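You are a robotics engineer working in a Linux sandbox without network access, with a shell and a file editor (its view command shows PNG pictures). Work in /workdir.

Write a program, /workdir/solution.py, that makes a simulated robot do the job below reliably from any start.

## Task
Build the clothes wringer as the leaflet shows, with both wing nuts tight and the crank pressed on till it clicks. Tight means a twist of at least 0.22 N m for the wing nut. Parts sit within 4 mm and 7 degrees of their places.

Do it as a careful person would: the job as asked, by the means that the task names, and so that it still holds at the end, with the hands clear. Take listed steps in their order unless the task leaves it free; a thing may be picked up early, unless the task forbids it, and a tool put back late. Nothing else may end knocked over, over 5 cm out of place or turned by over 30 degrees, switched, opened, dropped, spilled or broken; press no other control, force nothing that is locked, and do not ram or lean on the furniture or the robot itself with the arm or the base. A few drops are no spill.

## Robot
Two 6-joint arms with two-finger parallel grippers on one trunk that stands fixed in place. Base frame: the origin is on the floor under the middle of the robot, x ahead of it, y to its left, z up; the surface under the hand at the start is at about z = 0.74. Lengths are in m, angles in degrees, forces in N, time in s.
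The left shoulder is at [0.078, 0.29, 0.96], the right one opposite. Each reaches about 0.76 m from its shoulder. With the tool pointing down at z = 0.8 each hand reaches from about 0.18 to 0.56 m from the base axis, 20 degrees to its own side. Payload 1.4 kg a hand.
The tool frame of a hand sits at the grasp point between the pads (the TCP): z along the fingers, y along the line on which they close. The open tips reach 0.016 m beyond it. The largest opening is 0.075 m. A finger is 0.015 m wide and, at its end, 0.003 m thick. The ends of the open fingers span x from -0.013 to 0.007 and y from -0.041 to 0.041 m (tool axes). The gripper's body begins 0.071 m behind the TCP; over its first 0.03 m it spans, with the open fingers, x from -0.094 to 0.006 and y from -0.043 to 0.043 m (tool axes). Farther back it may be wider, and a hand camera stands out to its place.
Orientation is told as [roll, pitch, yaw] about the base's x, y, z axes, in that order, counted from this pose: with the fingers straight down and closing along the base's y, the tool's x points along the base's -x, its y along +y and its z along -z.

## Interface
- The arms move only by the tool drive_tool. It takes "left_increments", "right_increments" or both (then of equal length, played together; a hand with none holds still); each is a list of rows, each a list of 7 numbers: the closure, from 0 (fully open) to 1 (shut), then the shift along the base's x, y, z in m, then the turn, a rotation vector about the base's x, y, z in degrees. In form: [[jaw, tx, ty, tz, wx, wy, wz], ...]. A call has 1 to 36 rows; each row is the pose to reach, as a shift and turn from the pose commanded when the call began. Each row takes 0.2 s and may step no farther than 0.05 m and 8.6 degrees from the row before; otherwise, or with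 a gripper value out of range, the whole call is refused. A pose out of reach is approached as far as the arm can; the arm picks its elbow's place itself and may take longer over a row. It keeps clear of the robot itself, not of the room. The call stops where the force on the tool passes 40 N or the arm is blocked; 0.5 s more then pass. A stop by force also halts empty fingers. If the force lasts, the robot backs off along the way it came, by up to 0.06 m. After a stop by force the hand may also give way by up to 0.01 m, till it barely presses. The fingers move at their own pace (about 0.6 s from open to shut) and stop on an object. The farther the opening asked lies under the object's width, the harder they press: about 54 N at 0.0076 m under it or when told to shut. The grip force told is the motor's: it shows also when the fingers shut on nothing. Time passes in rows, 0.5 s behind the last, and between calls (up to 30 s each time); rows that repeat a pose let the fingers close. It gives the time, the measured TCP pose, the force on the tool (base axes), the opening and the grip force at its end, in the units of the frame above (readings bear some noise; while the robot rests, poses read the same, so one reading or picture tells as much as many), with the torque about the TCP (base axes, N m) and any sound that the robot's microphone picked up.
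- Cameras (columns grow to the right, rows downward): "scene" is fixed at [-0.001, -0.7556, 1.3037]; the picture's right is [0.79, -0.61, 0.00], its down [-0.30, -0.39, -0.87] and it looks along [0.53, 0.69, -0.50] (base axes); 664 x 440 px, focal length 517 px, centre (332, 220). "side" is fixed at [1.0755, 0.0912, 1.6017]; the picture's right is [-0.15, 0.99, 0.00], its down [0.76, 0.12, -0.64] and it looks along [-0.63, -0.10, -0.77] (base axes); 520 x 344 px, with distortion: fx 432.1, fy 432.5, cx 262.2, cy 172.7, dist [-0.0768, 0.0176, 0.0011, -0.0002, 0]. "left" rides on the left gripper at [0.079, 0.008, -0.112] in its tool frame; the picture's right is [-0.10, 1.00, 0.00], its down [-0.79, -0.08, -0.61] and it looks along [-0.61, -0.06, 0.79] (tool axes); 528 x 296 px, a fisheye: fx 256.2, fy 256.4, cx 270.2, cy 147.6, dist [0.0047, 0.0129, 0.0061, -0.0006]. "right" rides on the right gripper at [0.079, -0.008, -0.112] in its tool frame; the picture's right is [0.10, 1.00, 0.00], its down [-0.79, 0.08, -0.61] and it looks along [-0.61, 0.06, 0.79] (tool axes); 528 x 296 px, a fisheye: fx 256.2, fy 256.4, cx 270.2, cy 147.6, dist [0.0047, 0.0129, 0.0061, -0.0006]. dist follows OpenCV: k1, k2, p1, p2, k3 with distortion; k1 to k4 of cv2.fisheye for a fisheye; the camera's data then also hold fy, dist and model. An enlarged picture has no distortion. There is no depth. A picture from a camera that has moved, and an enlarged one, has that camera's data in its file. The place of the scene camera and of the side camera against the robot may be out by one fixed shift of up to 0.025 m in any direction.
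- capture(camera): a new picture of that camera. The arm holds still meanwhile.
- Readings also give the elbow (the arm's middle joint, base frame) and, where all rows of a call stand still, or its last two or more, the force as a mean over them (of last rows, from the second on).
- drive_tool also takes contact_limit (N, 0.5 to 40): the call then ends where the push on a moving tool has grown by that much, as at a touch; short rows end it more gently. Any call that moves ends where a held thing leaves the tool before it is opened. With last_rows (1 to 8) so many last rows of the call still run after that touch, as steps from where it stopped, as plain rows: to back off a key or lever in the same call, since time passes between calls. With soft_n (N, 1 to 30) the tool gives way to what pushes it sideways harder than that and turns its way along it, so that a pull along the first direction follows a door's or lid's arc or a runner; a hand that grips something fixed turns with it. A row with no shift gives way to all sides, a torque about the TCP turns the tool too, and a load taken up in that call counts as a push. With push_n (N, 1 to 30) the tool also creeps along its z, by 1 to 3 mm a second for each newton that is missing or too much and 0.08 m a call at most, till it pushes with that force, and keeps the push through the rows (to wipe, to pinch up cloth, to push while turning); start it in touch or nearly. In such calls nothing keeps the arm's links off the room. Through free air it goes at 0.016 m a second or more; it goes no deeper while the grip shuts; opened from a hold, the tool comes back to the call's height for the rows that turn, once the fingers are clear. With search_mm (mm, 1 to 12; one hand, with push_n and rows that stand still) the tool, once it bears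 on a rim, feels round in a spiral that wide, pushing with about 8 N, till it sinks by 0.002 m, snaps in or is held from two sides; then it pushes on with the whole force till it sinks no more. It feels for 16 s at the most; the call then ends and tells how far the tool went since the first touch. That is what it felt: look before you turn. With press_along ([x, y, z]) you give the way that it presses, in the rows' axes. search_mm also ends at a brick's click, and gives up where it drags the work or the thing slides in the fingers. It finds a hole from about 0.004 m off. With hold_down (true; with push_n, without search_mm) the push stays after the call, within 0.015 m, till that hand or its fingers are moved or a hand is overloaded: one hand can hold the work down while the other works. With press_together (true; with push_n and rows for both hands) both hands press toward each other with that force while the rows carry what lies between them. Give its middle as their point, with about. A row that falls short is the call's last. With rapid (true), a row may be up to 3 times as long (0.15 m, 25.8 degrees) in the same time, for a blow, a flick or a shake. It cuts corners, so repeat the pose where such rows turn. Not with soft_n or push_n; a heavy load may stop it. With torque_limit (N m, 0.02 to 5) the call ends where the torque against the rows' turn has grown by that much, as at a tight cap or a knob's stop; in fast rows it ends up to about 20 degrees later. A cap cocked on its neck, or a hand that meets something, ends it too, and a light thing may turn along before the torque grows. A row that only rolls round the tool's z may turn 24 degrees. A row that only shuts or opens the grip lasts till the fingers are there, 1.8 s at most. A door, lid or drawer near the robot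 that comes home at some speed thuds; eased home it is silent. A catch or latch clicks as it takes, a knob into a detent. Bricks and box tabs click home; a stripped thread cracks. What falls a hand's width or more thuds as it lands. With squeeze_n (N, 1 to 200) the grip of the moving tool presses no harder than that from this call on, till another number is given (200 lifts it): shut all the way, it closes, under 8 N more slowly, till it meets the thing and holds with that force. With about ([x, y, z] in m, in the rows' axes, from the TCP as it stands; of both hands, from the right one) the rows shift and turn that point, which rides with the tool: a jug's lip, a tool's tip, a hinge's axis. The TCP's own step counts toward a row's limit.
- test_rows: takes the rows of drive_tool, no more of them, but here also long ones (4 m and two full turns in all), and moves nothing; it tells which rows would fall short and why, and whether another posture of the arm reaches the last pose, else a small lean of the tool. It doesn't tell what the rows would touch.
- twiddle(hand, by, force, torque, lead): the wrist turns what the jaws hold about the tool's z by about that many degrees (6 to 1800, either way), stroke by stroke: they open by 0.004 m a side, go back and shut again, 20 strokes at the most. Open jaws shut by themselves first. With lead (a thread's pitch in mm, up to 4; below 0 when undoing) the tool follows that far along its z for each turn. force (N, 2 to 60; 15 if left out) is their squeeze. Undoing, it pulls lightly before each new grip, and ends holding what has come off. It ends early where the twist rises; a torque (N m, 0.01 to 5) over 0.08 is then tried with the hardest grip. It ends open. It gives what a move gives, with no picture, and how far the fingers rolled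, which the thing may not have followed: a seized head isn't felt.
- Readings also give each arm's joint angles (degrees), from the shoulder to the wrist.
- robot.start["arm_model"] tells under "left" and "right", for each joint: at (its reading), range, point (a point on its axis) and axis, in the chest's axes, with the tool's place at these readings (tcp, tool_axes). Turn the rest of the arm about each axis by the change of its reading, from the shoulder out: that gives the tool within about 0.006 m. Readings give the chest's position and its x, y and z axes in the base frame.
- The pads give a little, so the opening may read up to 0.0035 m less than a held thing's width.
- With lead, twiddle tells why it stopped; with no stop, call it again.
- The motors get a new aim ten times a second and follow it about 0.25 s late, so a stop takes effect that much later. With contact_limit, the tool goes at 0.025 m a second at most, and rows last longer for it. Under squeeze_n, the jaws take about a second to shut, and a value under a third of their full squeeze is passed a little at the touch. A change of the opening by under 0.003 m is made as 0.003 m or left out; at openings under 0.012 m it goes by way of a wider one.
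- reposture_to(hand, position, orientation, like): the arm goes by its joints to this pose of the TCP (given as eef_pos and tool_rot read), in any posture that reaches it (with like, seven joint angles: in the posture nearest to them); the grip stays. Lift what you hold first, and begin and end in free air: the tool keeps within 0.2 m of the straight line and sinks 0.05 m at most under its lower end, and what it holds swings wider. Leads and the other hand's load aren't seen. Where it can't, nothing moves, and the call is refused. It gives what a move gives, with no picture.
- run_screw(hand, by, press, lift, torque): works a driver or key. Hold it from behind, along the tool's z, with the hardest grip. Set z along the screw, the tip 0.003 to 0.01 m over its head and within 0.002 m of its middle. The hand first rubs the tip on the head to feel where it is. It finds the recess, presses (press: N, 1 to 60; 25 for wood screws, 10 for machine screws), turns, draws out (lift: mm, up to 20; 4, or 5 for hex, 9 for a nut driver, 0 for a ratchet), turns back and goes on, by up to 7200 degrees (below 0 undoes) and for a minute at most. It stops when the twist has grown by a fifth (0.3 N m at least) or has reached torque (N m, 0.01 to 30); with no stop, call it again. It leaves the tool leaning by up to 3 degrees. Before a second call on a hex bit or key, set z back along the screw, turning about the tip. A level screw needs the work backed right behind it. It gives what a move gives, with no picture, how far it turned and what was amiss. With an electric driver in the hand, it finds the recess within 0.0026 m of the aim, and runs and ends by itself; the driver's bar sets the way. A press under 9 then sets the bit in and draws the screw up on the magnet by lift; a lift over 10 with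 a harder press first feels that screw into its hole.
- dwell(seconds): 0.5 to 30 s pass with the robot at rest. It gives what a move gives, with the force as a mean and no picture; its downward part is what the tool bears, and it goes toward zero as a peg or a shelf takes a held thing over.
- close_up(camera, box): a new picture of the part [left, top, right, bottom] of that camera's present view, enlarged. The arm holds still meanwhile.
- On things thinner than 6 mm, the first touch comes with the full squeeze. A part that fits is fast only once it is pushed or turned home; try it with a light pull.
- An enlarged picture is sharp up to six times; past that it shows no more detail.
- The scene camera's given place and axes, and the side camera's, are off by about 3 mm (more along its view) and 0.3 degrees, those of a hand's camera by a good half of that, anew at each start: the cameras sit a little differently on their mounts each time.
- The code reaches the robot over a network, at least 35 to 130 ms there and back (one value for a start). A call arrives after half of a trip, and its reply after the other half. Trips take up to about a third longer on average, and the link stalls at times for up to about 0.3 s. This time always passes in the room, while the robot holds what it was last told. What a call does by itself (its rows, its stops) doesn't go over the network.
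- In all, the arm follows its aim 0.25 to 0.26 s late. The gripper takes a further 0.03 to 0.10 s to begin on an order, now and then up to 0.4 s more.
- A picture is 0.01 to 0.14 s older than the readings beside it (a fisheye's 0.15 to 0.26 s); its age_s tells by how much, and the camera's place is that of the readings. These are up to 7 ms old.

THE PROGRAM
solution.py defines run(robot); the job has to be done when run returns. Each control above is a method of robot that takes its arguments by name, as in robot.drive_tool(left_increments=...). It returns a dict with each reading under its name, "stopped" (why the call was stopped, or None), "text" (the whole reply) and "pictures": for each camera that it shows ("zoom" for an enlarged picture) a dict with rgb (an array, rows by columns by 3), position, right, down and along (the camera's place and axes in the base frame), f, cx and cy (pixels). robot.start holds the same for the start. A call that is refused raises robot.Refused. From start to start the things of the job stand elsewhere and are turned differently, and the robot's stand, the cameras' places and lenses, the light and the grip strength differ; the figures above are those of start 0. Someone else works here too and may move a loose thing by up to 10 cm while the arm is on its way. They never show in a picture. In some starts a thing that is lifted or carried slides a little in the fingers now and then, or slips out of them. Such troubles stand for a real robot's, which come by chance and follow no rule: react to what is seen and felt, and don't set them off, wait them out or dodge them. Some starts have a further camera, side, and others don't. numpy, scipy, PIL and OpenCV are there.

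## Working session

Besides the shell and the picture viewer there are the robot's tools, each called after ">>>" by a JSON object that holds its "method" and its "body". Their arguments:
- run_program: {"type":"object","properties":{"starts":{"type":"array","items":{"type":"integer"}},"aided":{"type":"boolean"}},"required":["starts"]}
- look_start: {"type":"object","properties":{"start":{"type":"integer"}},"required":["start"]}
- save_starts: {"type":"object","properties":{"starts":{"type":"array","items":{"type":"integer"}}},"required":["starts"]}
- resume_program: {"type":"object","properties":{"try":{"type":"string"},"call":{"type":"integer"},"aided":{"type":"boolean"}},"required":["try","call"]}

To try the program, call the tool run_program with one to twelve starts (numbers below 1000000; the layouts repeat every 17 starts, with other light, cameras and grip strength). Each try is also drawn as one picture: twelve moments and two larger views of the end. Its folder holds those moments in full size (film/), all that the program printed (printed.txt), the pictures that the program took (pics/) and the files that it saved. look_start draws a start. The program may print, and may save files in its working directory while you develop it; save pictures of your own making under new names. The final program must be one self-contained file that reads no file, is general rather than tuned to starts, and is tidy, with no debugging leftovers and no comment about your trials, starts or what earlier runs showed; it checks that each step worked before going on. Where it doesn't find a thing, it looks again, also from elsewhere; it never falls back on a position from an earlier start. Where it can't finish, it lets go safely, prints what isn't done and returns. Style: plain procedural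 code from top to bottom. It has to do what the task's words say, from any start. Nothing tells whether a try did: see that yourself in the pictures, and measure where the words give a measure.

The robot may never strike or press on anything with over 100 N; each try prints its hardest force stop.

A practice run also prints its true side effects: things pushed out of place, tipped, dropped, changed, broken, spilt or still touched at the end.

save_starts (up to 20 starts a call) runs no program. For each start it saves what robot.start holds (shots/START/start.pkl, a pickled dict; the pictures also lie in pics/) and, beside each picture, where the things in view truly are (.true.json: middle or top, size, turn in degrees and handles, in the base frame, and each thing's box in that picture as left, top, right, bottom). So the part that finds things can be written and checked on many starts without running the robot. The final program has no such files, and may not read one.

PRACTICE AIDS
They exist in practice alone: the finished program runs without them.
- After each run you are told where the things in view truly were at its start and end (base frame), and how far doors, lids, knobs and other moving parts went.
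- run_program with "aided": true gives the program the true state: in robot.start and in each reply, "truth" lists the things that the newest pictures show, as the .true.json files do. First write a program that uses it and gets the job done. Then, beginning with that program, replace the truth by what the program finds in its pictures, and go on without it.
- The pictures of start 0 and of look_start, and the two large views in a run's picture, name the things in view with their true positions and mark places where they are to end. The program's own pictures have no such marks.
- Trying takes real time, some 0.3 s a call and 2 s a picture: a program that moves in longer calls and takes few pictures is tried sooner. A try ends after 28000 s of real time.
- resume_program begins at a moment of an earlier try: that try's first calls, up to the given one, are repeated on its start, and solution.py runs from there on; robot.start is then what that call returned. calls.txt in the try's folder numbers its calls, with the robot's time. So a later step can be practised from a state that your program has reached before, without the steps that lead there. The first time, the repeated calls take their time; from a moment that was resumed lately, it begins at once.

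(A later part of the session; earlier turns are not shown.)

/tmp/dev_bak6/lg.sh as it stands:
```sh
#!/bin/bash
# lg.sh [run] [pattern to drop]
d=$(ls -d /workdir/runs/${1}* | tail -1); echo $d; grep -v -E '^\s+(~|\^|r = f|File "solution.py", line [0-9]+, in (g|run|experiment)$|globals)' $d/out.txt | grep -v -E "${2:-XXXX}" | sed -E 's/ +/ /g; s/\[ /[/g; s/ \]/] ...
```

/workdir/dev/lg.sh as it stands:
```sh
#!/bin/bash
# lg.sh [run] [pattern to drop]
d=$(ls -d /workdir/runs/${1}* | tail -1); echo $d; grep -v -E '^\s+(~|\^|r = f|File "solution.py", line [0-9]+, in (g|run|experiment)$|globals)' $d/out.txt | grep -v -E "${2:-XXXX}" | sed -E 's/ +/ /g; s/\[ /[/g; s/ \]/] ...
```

>>> {"method": "run_program", "body": {"starts": [19,26,17,18,23,25]}}

```text
start 19: the program ran to its end; ended at 1422 s after 716 calls; force stops 0; side effects: none; picture: runs/041_start19/film.png
truly, at the start (base frame, m): wringer frame middle [0.605, 0.06, 0.843], turned -90.0 degrees; drip pan middle [0.605, -0.177, 0.759], turned 0.0 degrees; bottom bearing middle [0.486, 0.042, 0.758], turned 123.0 degrees; tall bearing middle [0.492, 0.174, 0.77], turned 5.0 degrees; pinned bearing middle [0.383, -0.029, 0.764], turned 163.0 degrees; coil spring middle [0.385, 0.031, 0.763], turned 145.0 degrees; feed board middle [0.545, 0.435, 0.761], turned 0.0 degrees; bottom bearing middle [0.367, 0.08, 0.755], turned -157.0 degrees; tall bearing middle [0.473, -0.086, 0.77], turned -90.0 degrees; pinned bearing middle [0.473, -0.028, 0.764], turned -90.0 degrees; coil spring middle [0.427, 0.026, 0.763], turned 105.0 degrees; feed board middle [0.545, -0.368, 0.761], turned 0.0 degrees; grey roller middle [0.543, 0.276, 0.77], turned -90.0 degrees; cream roller middle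 [0.545, 0.356, 0.77], turned -90.0 degrees; red bridge middle [0.545, -0.285, 0.762], turned 0.0 degrees; wing nut middle [0.421, 0.163, 0.756], turned 138.0 degrees
truly, at the end (base frame, m): wringer frame middle [0.605, 0.06, 0.843], turned -90.0 degrees; drip pan middle [0.604, 0.061, 0.764], turned 90.0 degrees; bottom bearing middle [0.605, 0.185, 0.82], turned 90.0 degrees; tall bearing middle [0.605, -0.065, 0.861], turned -91.0 degrees; pinned bearing middle [0.383, -0.029, 0.764], turned 163.0 degrees; coil spring middle [0.385, 0.031, 0.763], turned 145.0 degrees; feed board middle [0.545, 0.435, 0.761], turned 0.0 degrees; bottom bearing middle [0.605, -0.065, 0.82], turned 90.0 degrees; tall bearing middle [0.606, 0.186, 0.853], turned -90.0 degrees; pinned bearing middle [0.473, -0.028, 0.764], turned -90.0 degrees; coil spring middle [0.426, 0.026, 0.763], turned 105.0 degrees; feed board middle [0.545, -0.368, 0.761], turned 0.0 degrees; grey roller middle [0.543, 0.276, 0.77], turned -90.0 degrees; cream roller middle [0.604, 0.063, 0.833], turned -1.0 degrees; red bridge middle [0.545, -0.285, 0.762], turned 0.0 degrees; wing nut middle [0.422, 0.162, 0.755], turned 138.0 degrees

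start 26: the program ran to its end; ended at 225 s after 112 calls; force stops 0; side effects: none; picture: runs/041_start26/film.png
truly, at the start (base frame, m): wringer frame middle [0.455, -0.04, 0.843], turned -90.0 degrees; drip pan middle [0.455, -0.277, 0.759], turned 0.0 degrees; bottom bearing middle [0.231, -0.035, 0.758], turned -66.0 degrees; tall bearing middle [0.323, 0.106, 0.77], turned -90.0 degrees; pinned bearing middle [0.323, 0.048, 0.764], turned -90.0 degrees; coil spring middle [0.205, 0.015, 0.748], turned -90.0 degrees; feed board middle [0.395, 0.335, 0.761], turned 0.0 degrees; bottom bearing middle [0.358, -0.071, 0.755], turned 0.0 degrees; tall bearing middle [0.323, -0.186, 0.77], turned -90.0 degrees; pinned bearing middle [0.351, -0.128, 0.761], turned 97.0 degrees; coil spring middle [0.245, -0.114, 0.763], turned -72.0 degrees; feed board middle [0.395, -0.468, 0.761], turned 0.0 degrees; grey roller middle [0.393, 0.176, 0.77], turned -90.0 degrees; cream roller middle [0.395, 0.256, 0.77], turned -90.0 degrees; red bridge middle [0.368, -0.377, 0.762], turned 3.0 degrees; wing nut middle [0.255, 0.108, 0.756], turned -54.0 degrees
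truly, at the end (base frame, m): wringer frame middle [0.455, -0.04, 0.843], turned -90.0 degrees; drip pan middle [0.454, -0.275, 0.759], turned 0.0 degrees; bottom bearing middle [0.231, -0.035, 0.758], turned -66.0 degrees; tall bearing middle [0.323, 0.106, 0.77], turned -90.0 degrees; pinned bearing middle [0.323, 0.048, 0.764], turned -90.0 degrees; coil spring middle [0.205, 0.015, 0.748], turned -90.0 degrees; feed board middle [0.395, 0.335, 0.761], turned 0.0 degrees; bottom bearing middle [0.358, -0.071, 0.755], turned 0.0 degrees; tall bearing middle [0.323, -0.186, 0.77], turned -90.0 degrees; pinned bearing middle [0.351, -0.128, 0.761], turned 97.0 degrees; coil spring middle [0.245, -0.114, 0.763], turned -72.0 degrees; feed board middle [0.395, -0.468, 0.761], turned 0.0 degrees; grey roller middle [0.393, 0.176, 0.77], turned -90.0 degrees; cream roller middle [0.395, 0.256, 0.77], turned -90.0 degrees; red bridge middle [0.368, -0.377, 0.762], turned 3.0 degrees; wing nut middle [0.255, 0.108, 0.756], turned -54.0 degrees

start 17: the program ran to its end; ended at 1227 s after 714 calls; force stops 0; side effects: none; picture: runs/041_start17/film.png
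truly, at the start (base frame, m): wringer frame middle [0.555, 0.01, 0.843], turned -90.0 degrees; drip pan middle [0.555, -0.227, 0.759], turned 0.0 degrees; bottom bearing middle [0.428, 0.01, 0.758], turned 2.0 degrees; tall bearing middle [0.423, 0.156, 0.77], turned -90.0 degrees; pinned bearing middle [0.423, 0.098, 0.764], turned -90.0 degrees; coil spring middle [0.357, 0.084, 0.763], turned -55.0 degrees; feed board middle [0.495, 0.385, 0.761], turned 0.0 degrees; bottom bearing middle [0.334, 0.04, 0.758], turned -77.0 degrees; tall bearing middle [0.401, -0.138, 0.77], turned -56.0 degrees; pinned bearing middle [0.423, -0.078, 0.764], turned -90.0 degrees; coil spring middle [0.321, -0.039, 0.755], turned 87.0 degrees; feed board middle [0.495, -0.418, 0.761], turned 0.0 degrees; grey roller middle [0.493, 0.226, 0.77], turned -90.0 degrees; cream roller middle [0.495, 0.306, 0.77], turned -90.0 degrees; red bridge middle [0.537, -0.35, 0.762], turned -1.0 degrees; wing nut middle [0.36, 0.151, 0.756], turned -177.0 degrees
truly, at the end (base frame, m): wringer frame middle [0.555, 0.01, 0.843], turned -90.0 degrees; drip pan middle [0.554, 0.01, 0.764], turned 90.0 degrees; bottom bearing middle [0.555, 0.135, 0.82], turned 90.0 degrees; tall bearing middle [0.555, 0.135, 0.853], turned -90.0 degrees; pinned bearing middle [0.555, 0.135, 0.891], turned -90.0 degrees; coil spring middle [0.555, -0.115, 0.909], turned -102.0 degrees; feed board middle [0.495, 0.385, 0.761], turned 0.0 degrees; bottom bearing middle [0.554, -0.115, 0.82], turned -90.0 degrees; tall bearing middle [0.554, -0.115, 0.853], turned -90.0 degrees; pinned bearing middle [0.555, -0.115, 0.891], turned -89.0 degrees; coil spring middle [0.555, 0.136, 0.909], turned 148.0 degrees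; feed board middle [0.495, -0.418, 0.761], turned 0.0 degrees; grey roller middle [0.555, -0.003, 0.83], turned 0.0 degrees; cream roller middle [0.554, 0.01, 0.875], turned 180.0 degrees; red bridge middle [0.555, 0.011, 0.931], turned 90.0 degrees; wing nut middle [0.358, 0.151, 0.755], turned -177.0 degrees

start 18: the program ran to its end; ended at 481 s after 245 calls; force stops 0; side effects: none; picture: runs/041_start18/film.png
truly, at the start (base frame, m): wringer frame middle [0.555, -0.04, 0.843], turned -90.0 degrees; drip pan middle [0.557, -0.278, 0.759], turned 0.0 degrees; bottom bearing middle [0.393, 0.053, 0.758], turned 102.0 degrees; tall bearing middle [0.423, 0.106, 0.77], turned -90.0 degrees; pinned bearing middle [0.314, -0.076, 0.76], turned 96.0 degrees; coil spring middle [0.307, -0.026, 0.748], turned -90.0 degrees; feed board middle [0.495, 0.335, 0.761], turned 0.0 degrees; bottom bearing middle [0.444, -0.073, 0.758], turned -48.0 degrees; tall bearing middle [0.446, -0.184, 0.77], turned -27.0 degrees; pinned bearing middle [0.423, -0.128, 0.764], turned -90.0 degrees; coil spring middle [0.378, -0.003, 0.763], turned 145.0 degrees; feed board middle [0.497, -0.469, 0.761], turned 0.0 degrees; grey roller middle [0.493, 0.176, 0.77], turned -90.0 degrees; cream roller middle [0.495, 0.256, 0.77], turned -90.0 degrees; red bridge middle [0.497, -0.386, 0.762], turned 0.0 degrees; wing nut middle [0.323, 0.066, 0.748], turned 46.0 degrees
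truly, at the end (base frame, m): wringer frame middle [0.676, -0.342, 0.847], turned -69.0 degrees; drip pan middle [0.674, -0.34, 0.768], turned 111.0 degrees; bottom bearing middle [0.412, 0.356, 0.776], turned 127.0 degrees; tall bearing middle [0.423, 0.106, 0.77], turned -90.0 degrees; pinned bearing middle [0.314, -0.076, 0.76], turned 96.0 degrees; coil spring middle [0.307, -0.026, 0.748], turned -90.0 degrees; feed board middle [0.495, 0.335, 0.761], turned 0.0 degrees; bottom bearing middle [0.631, -0.225, 0.827], turned -70.0 degrees; tall bearing middle [0.446, -0.184, 0.77], turned -27.0 degrees; pinned bearing middle [0.423, -0.128, 0.764], turned -90.0 degrees; coil spring middle [0.378, -0.003, 0.763], turned 145.0 degrees; feed board middle [0.48, -0.531, 0.757], turned -26.0 degrees; grey roller middle [0.493, 0.176, 0.77], turned -90.0 degrees; cream roller middle [0.495, 0.256, 0.77], turned -90.0 degrees; red bridge middle [0.473, -0.462, 0.765], turned -38.0 degrees; wing nut middle [0.323, 0.066, 0.748], turned 46.0 degrees

start 23: the program ran to its end; ended at 820 s after 403 calls; force stops 0; side effects: none; picture: runs/041_start23/film.png
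truly, at the start (base frame, m): wringer frame middle [0.505, -0.09, 0.843], turned -90.0 degrees; drip pan middle [0.505, -0.327, 0.759], turned 0.0 degrees; bottom bearing middle [0.359, -0.071, 0.758], turned -71.0 degrees; tall bearing middle [0.373, 0.056, 0.77], turned -90.0 degrees; pinned bearing middle [0.348, -0.005, 0.764], turned 3.0 degrees; coil spring middle [0.261, -0.085, 0.755], turned -125.0 degrees; feed board middle [0.445, 0.285, 0.761], turned 0.0 degrees; bottom bearing middle [0.313, -0.152, 0.758], turned 106.0 degrees; tall bearing middle [0.373, -0.236, 0.77], turned -90.0 degrees; pinned bearing middle [0.373, -0.178, 0.764], turned -90.0 degrees; coil spring middle [0.417, -0.041, 0.755], turned 35.0 degrees; feed board middle [0.445, -0.518, 0.761], turned 0.0 degrees; grey roller middle [0.443, 0.126, 0.77], turned -90.0 degrees; cream roller middle [0.445, 0.206, 0.77], turned -90.0 degrees; red bridge middle [0.445, -0.435, 0.762], turned 0.0 degrees; wing nut middle [0.28, 0.05, 0.756], turned -123.0 degrees
truly, at the end (base frame, m):

start 25: the program ran to its end; ended at 411 s after 217 calls; force stops 0; side effects: none; picture: runs/041_start25/film.png
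truly, at the start (base frame, m): wringer frame middle [0.555, 0.11, 0.843], turned -90.0 degrees; drip pan middle [0.558, -0.135, 0.759], turned -1.0 degrees; bottom bearing middle [0.423, 0.14, 0.758], turned -90.0 degrees; tall bearing middle [0.39, 0.249, 0.77], turned 96.0 degrees; pinned bearing middle [0.423, 0.198, 0.764], turned -90.0 degrees; coil spring middle [0.338, 0.054, 0.763], turned -120.0 degrees; feed board middle [0.495, 0.485, 0.761], turned 0.0 degrees; bottom bearing middle [0.423, 0.08, 0.758], turned -90.0 degrees; tall bearing middle [0.423, -0.036, 0.77], turned -90.0 degrees; pinned bearing middle [0.316, 0.155, 0.761], turned 111.0 degrees; coil spring middle [0.301, 0.092, 0.748], turned -87.0 degrees; feed board middle [0.493, -0.324, 0.761], turned -1.0 degrees; grey roller middle [0.493, 0.326, 0.77], turned -90.0 degrees; cream roller middle [0.495, 0.406, 0.77], turned -90.0 degrees; red bridge middle [0.495, -0.241, 0.762], turned -1.0 degrees; wing nut middle [0.323, 0.221, 0.748], turned 174.0 degrees
truly, at the end (base frame, m): wringer frame middle [0.555, 0.11, 0.843], turned -90.0 degrees; drip pan middle [0.658, -0.099, 0.759], turned 5.0 degrees; bottom bearing middle [0.423, 0.14, 0.758], turned -90.0 degrees; tall bearing middle [0.39, 0.249, 0.77], turned 96.0 degrees; pinned bearing middle [0.423, 0.198, 0.764], turned -90.0 degrees; coil spring middle [0.338, 0.054, 0.763], turned -120.0 degrees; feed board middle [0.495, 0.485, 0.761], turned 0.0 degrees; bottom bearing middle [0.423, 0.08, 0.758], turned -90.0 degrees; tall bearing middle [0.423, -0.036, 0.77], turned -90.0 degrees; pinned bearing middle [0.316, 0.155, 0.761], turned 111.0 degrees; coil spring middle [0.301, 0.092, 0.748], turned -87.0 degrees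; feed board middle [0.493, -0.324, 0.761], turned -1.0 degrees; grey roller middle [0.493, 0.326, 0.77], turned -90.0 degrees; cream roller middle [0.495, 0.406, 0.77], turned -90.0 degrees; red bridge middle [0.495, -0.241, 0.762], turned -1.0 degrees; wing nut middle [0.323, 0.221, 0.748], turned 174.0 degrees
```

```bash
cd /workdir; for s in 26 25; do dev/lg.sh 041_start$s " fit | settle " | cut -c1-150 | head -70; done
```

```text
/workdir/runs/041_start26
[39 63s] SEARCH
[39 63s] survey lacks []
[39 63s] == CK survey wall 226 cpu 66
[39 63s] TAKE r drip pan [-2.6 -238.1 21.1] w1 tilt19 yaw0 [-49.6 40. 16.]
[48 103s] took 2.6 [0. -1.7 -0.2] [-0.1 0. 0.]
[50 104s] INSERT r drip pan [0. 0. 12.5] h1 tilt20 yaw89
drip pan: no clear way for the right arm
[50 104s] RECOVER
[57 116s] INSERT r drip pan [0. 0. 12.5] h1 tilt20 yaw89
drip pan: no clear way for the right arm
[58 120s] RECOVER
[65 131s] INSERT r drip pan [0. 0. 12.5] h1 tilt21 yaw87
drip pan: no clear way for the right arm
[66 135s] RECOVER
[73 146s] INSERT r drip pan [0. 0. 12.5] h1 tilt20 yaw88
drip pan: no clear way for the right arm
[74 151s] RECOVER
[81 162s] INSERT r drip pan [0. 0. 12.5] h1 tilt20 yaw89
drip pan: no clear way for the right arm
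[82 166s] RECOVER
[89 177s] INSERT r drip pan [0. 0. 12.5] h1 tilt20 yaw89
drip pan: no clear way for the right arm
[90 182s] RECOVER
[97 193s] INSERT r drip pan [0. 0. 12.5] h1 tilt20 yaw89
drip pan: no clear way for the right arm
[98 198s] RECOVER
[105 208s] INSERT r drip pan [0. 0. 12.5] h1 tilt20 yaw89
drip pan: no clear way for the right arm
Giving up: the drip pan could not be fitted
[108 217s] PUT_AWAY
Not done: drip pan, bottom bearing, bottom bearing, grey roller, tall bearing, tall bearing, cream roller, pinned bearing, pinned bearing, spring, spr
[112 225s] END wall 446 cpu 100
/workdir/runs/041_start25
[36 53s] SEARCH
[57 136s] survey lacks []
[57 136s] == CK survey wall 297 cpu 80
[58 148s] TAKE r drip pan [-0.1 -248. 21.7] w1 tilt29 yaw-1 [49.6 40. 16.]
[66 158s] took 2.6 [0. -0.3 1.] [0.1 0. 0.]
[68 160s] INSERT r drip pan [0. 0. 12.5] h1 tilt31 yaw73
[71 169s] PUT_AWAY
drip pan: the drip pan is not seen in the hand
[74 181s] RECOVER
[82 190s] SEARCH
[87 199s] TAKE r drip pan [1.1 -244.3 18.7] w1 tilt50 yaw-1 [49.6 60. 16.]
drip pan: the right arm fell short of its goal
[95 219s] RECOVER
[104 235s] TAKE r drip pan [-4.7 -238.3 4.9] w1 tilt50 yaw-1 [49.6 60. 16.]
drip pan: the right arm fell short of its goal
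[111 243s] RECOVER
[120 258s] TAKE r drip pan [-1.2 -228.3 5.9] w1 tilt40 yaw1 [49.6 -60. 16.]
drip pan: the right arm fell short of its goal
[127 268s] RECOVER
[136 282s] TAKE r drip pan [8.8 -232. 7.5] w1 tilt49 yaw-0 [49.6 60. 16.]
[140 287s] REPLAN
[140 287s] TAKE r drip pan [4. -220.3 25.7] w1 tilt49 yaw4 [-49.6 -60. 16.]
[144 296s] REPLAN
[144 296s] TAKE r drip pan [14. -209.6 16.6] w1 tilt48 yaw2 [49.6 -40. 16.]
[152 308s] REPLAN
[152 308s] TAKE r drip pan [16.5 -220.1 24.] w1 tilt46 yaw3 [49.6 -40. 16.]
drip pan: the drip pan was missed by the fingers, which shut to 0 mm
[162 322s] RECOVER
[169 330s] SEARCH
[175 342s] TAKE r drip pan [92.4 -209.2 21.5] w1 tilt40 yaw7 [49.6 0. 16.]
drip pan: the right arm fell short of its goal
[182 359s] RECOVER
[191 372s] TAKE r drip pan [96.3 -208.5 6.1] w1 tilt30 yaw6 [49.6 -60. 16.]
drip pan: the right arm fell short of its goal
[198 381s] RECOVER
[207 394s] TAKE r drip pan [99.5 -201.3 3.] w1 tilt49 yaw6 [49.6 0. 16.]
drip pan: the right arm fell short of its goal
Giving up: the drip pan could not be fitted
Not done: drip pan, bottom bearing, bottom bearing, grey roller, tall bearing, tall bearing, cream roller, pinned bearing, pinned bearing, spring, spr
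[217 411s] END wall 629 cpu 141
```

```bash
cd /workdir; ls runs | tail -12; wc -l src/*.py
```

```text
037_start0
038_start2
038_start4
038_start9
039_start2
040_start2
041_start17
041_start18
041_start19
041_start23
041_start25
041_start26
   203 src/10_geometry.py
   156 src/20_models.py
   201 src/30_vision.py
   204 src/40_arms.py
   248 src/50_motion.py
   166 src/60_sight.py
   222 src/65_search.py
   136 src/70_survey.py
   277 src/75_grips.py
    45 src/80_seats.py
   212 src/85_handling.py
   104 src/88_nuts.py
    83 src/89_crank.py
   194 src/90_fitting.py
    87 src/95_job.py
  2538 total
```

```bash
cd /workdir; cat dev/lg.sh; for s in 18; do dev/lg.sh 041_start$s " fit | settle " | cut -c1-220 | head -120; done
```

```text
#!/bin/bash
# lg.sh [run] [pattern to drop]
d=$(ls -d /workdir/runs/${1}* | tail -1); echo $d; grep -v -E '^\s+(~|\^|r = f|File "solution.py", line [0-9]+, in (g|run|experiment)$|globals)' $d/out.txt | grep -v -E "${2:-XXXX}" | sed -E 's/ +/ /g; s/\[ /[/g; s/ \]/]/g; s/File "solution.py", //'
/workdir/runs/041_start18
[35 54s] SEARCH
[39 90s] survey lacks []
[39 90s] == CK survey wall 239 cpu 65
[39 90s] TAKE r drip pan [-0. -240.2 14.3] w1 tilt20 yaw0 [49.6 -40. 16.]
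[48 107s] took 2.5 [0. -3.1 -0.4] [-0.5 0. 0.]
[50 109s] INSERT r drip pan [0. 0. 12.5] h1 tilt20 yaw91
[53 119s] M r L23 [-1.2 1.9 40.] [0.5 0.4 0.7] v [0.9 0.9] F [-5. -2. -1.]
[55 125s] M l L23 [-1.4 1.1 39.5] [0.5 0. 0.6] v [0.4 0.4] F [-5. -2. -2.]
[56 125s] M l L23 [-1.5 0.9 39.3] [0.5 -0.1 0.6] v [0.3 0.4] F [-5. -2. -2.]
[59 129s] M lr L9 [0.2 -2.4 22.8] [-0.2 0.1 -0.] v [0.3 0.3] F [0. 0. -0.]
[62 132s] M lr L9 [-0.2 0.5 22.8] [0.2 -0. 0.2] v [0.3 0.3] F [-1. -0. -0.]
[65 135s] M lr L1 [0.2 0.3 13.7] [0.1 -0.2 0.1] v [0.3 0.3] F [0. 0. -1.]
[69 140s] M lr L0 [-0.1 0.2 12.1] [0.3 -0.2 0.2] v [0.4 0.4] F 
[69 140s] sits True [[-0.4, 0.1, -0.1], [0.1, 0.1, -1.0]]
[69 140s] ended at [-0.1 0.2 12.1] [0.27 0.44 -179.83]
[69 140s] == CK drip pan wall 316 cpu 75
[71 150s] TAKE l bottom bearing [-164. 93.8 17.8] w27 tilt50 yaw13 [-11. 0. 18.]
[77 159s] REPLAN
[78 168s] TAKE r bottom bearing [-113.7 -34.1 18.1] w27 tilt50 yaw42 [-11. 0. 18.]
[82 176s] REPLAN
[82 176s] TAKE r bottom bearing [-113.9 -34.8 18.] w27 tilt11 yaw43 [-11. 0. 3.]
[91 195s] took 26.3 [-1.7 -0. 1.1] [0. -0.4 0.]
[93 197s] PASS [300. 92.9 896.4] [-100.84 -100.84 -41.77] tilt57 yaw90
[95 202s] TAKE l bottom bearing [-240.6 137.9 149.9] w27 tilt74 yaw-91 [11. 0. 18.]
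[104 214s] took 26.3 [-0.2 -0. 0.6] [0. 0. 0.]
[110 224s] INSERT l bottom bearing [0. 126. 70.] h27 tilt56 yaw1
[114 233s] M l L133 [0.5 124.5 205.9] [-1.1 -0.4 -0.] v [0.8] F [-0. 0. -0.]
[117 242s] M r L133 [-0.5 124.8 206.1] [-1. -0.6 -0.1] v [0.7] F [-2. 1. 1.]
[118 242s] M r L133 [-0.4 124.9 206.] [-1. -0.4 -0.3] v [0.8] F [-2. 1. 1.]
[121 245s] M rl L119 [1.3 124. 192.4] [-0.4 -0.4 -0.2] v [0.4] F [0. -1. 0.]
[124 248s] M rl L119 [1.1 125.3 190.2] [-0.1 -0.1 0.] v [0.4] F [-1. -1. 1.]
[127 252s] M rl L119 [0.3 126. 188.6] [-0.2 -0.2 0.1] v [0.4] F [0. -1. 1.]
[130 255s] M rl L105 [0.7 125.9 179.6] [-0.2 -0.3 0.1] v [0.4] F [-4. -0. 5.]
[135 263s] M rl L0 [-0.6 126.3 69.3] [0.6 0.1 1.8] v [0.6] F 
[135 263s] sits True [[-0.6, 0.3, -0.7]]
[135 263s] ended at [-0.6 126.3 69.3] [-0.18 0.87 -178.16]
[135 263s] == CK bottom bearing wall 495 cpu 106
[137 276s] TAKE l bottom bearing [-164.4 92.8 17.9] w27 tilt31 yaw14 [-11. 0. 3.]
[146 288s] took 26.3 [0.1 -0. -0.4] [0. 0.1 0.]
[148 290s] PASS [300. -92.9 896.4] [100.84 -100.84 41.77] tilt75 yaw-91
[151 298s] TAKE r bottom bearing [-244.8 -62.2 152.4] w27 tilt65 yaw91 [11. 0. 18.]
[161 311s] took 26.5 [1.1 -0. -1.3] [0. -0.1 0.]
[167 321s] INSERT r bottom bearing [0. -126. 70.] h17 tilt68 yaw1
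[171 329s] M r L133 [-2.1 -126.8 199.] [-0.2 1.8 0.2] v [0.8] F [-2. -1. -0.]
[174 337s] M l L133 [-2.7 -126.8 199.7] [-0.2 1.7 0.1] v [0.7] F [-3. -0. 1.]
[175 337s] M l L133 [-2.7 -127. 199.4] [-0.1 2. -0.1] v [0.8] F [-3. -0. 1.]
[178 341s] M lr L119 [1.5 -124.8 188.2] [0.5 -0.1 -0.2] v [0.9] F [-1. -0. 1.]
[181 345s] M lr L119 [0.2 -125.4 190.7] [-0.5 0.7 1.3] v [0.5] F [0. 0. 1.]
[184 348s] M lr L119 [0.3 -126.5 188.8] [0.1 -0.2 -0.] v [0.4] F [-0. -0. 1.]
[187 352s] M lr L105 [4.5 -127.7 177.7] [13.1 -1.9 10.1] v [4.1] F [-0. 0. 1.]
bottom bearing: the right arm fell short of its goal
[189 359s] RECOVER
[195 364s] PUT_AWAY
bottom bearing: the right arm fell short of its goal
[197 375s] RECOVER
[203 380s] PUT_AWAY
bottom bearing: the right arm fell short of its goal
[205 390s] RECOVER
[209 394s] SOUND right hand out of reach, approached as far as the arm can: row 1 (row 1: joint 4 at its end (1 is at the shoulder); short by 0.008 m and 1.0 degrees)
[211 394s] PUT_AWAY
bottom bearing: there is no place to lay the bottom bearing down
[211 394s] RECOVER
[217 405s] PUT_AWAY
bottom bearing: there is no place to lay the bottom bearing down
[217 405s] RECOVER
[223 416s] PUT_AWAY
bottom bearing: there is no place to lay the bottom bearing down
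[223 416s] RECOVER
[229 428s] PUT_AWAY
bottom bearing: there is no place to lay the bottom bearing down
[229 428s] RECOVER
[235 441s] PUT_AWAY
bottom bearing: there is no place to lay the bottom bearing down
Giving up: the bottom bearing could not be fitted
[239 459s] PUT_AWAY
[242 470s] SOUND heard: thud
Not done: bottom bearing, grey roller, tall bearing, tall bearing, cream roller, pinned bearing, pinned bearing, spring, spring, bridge, wing nut, wing nut, feed board, feed board, crank
[245 481s] END wall 871 cpu 165
```

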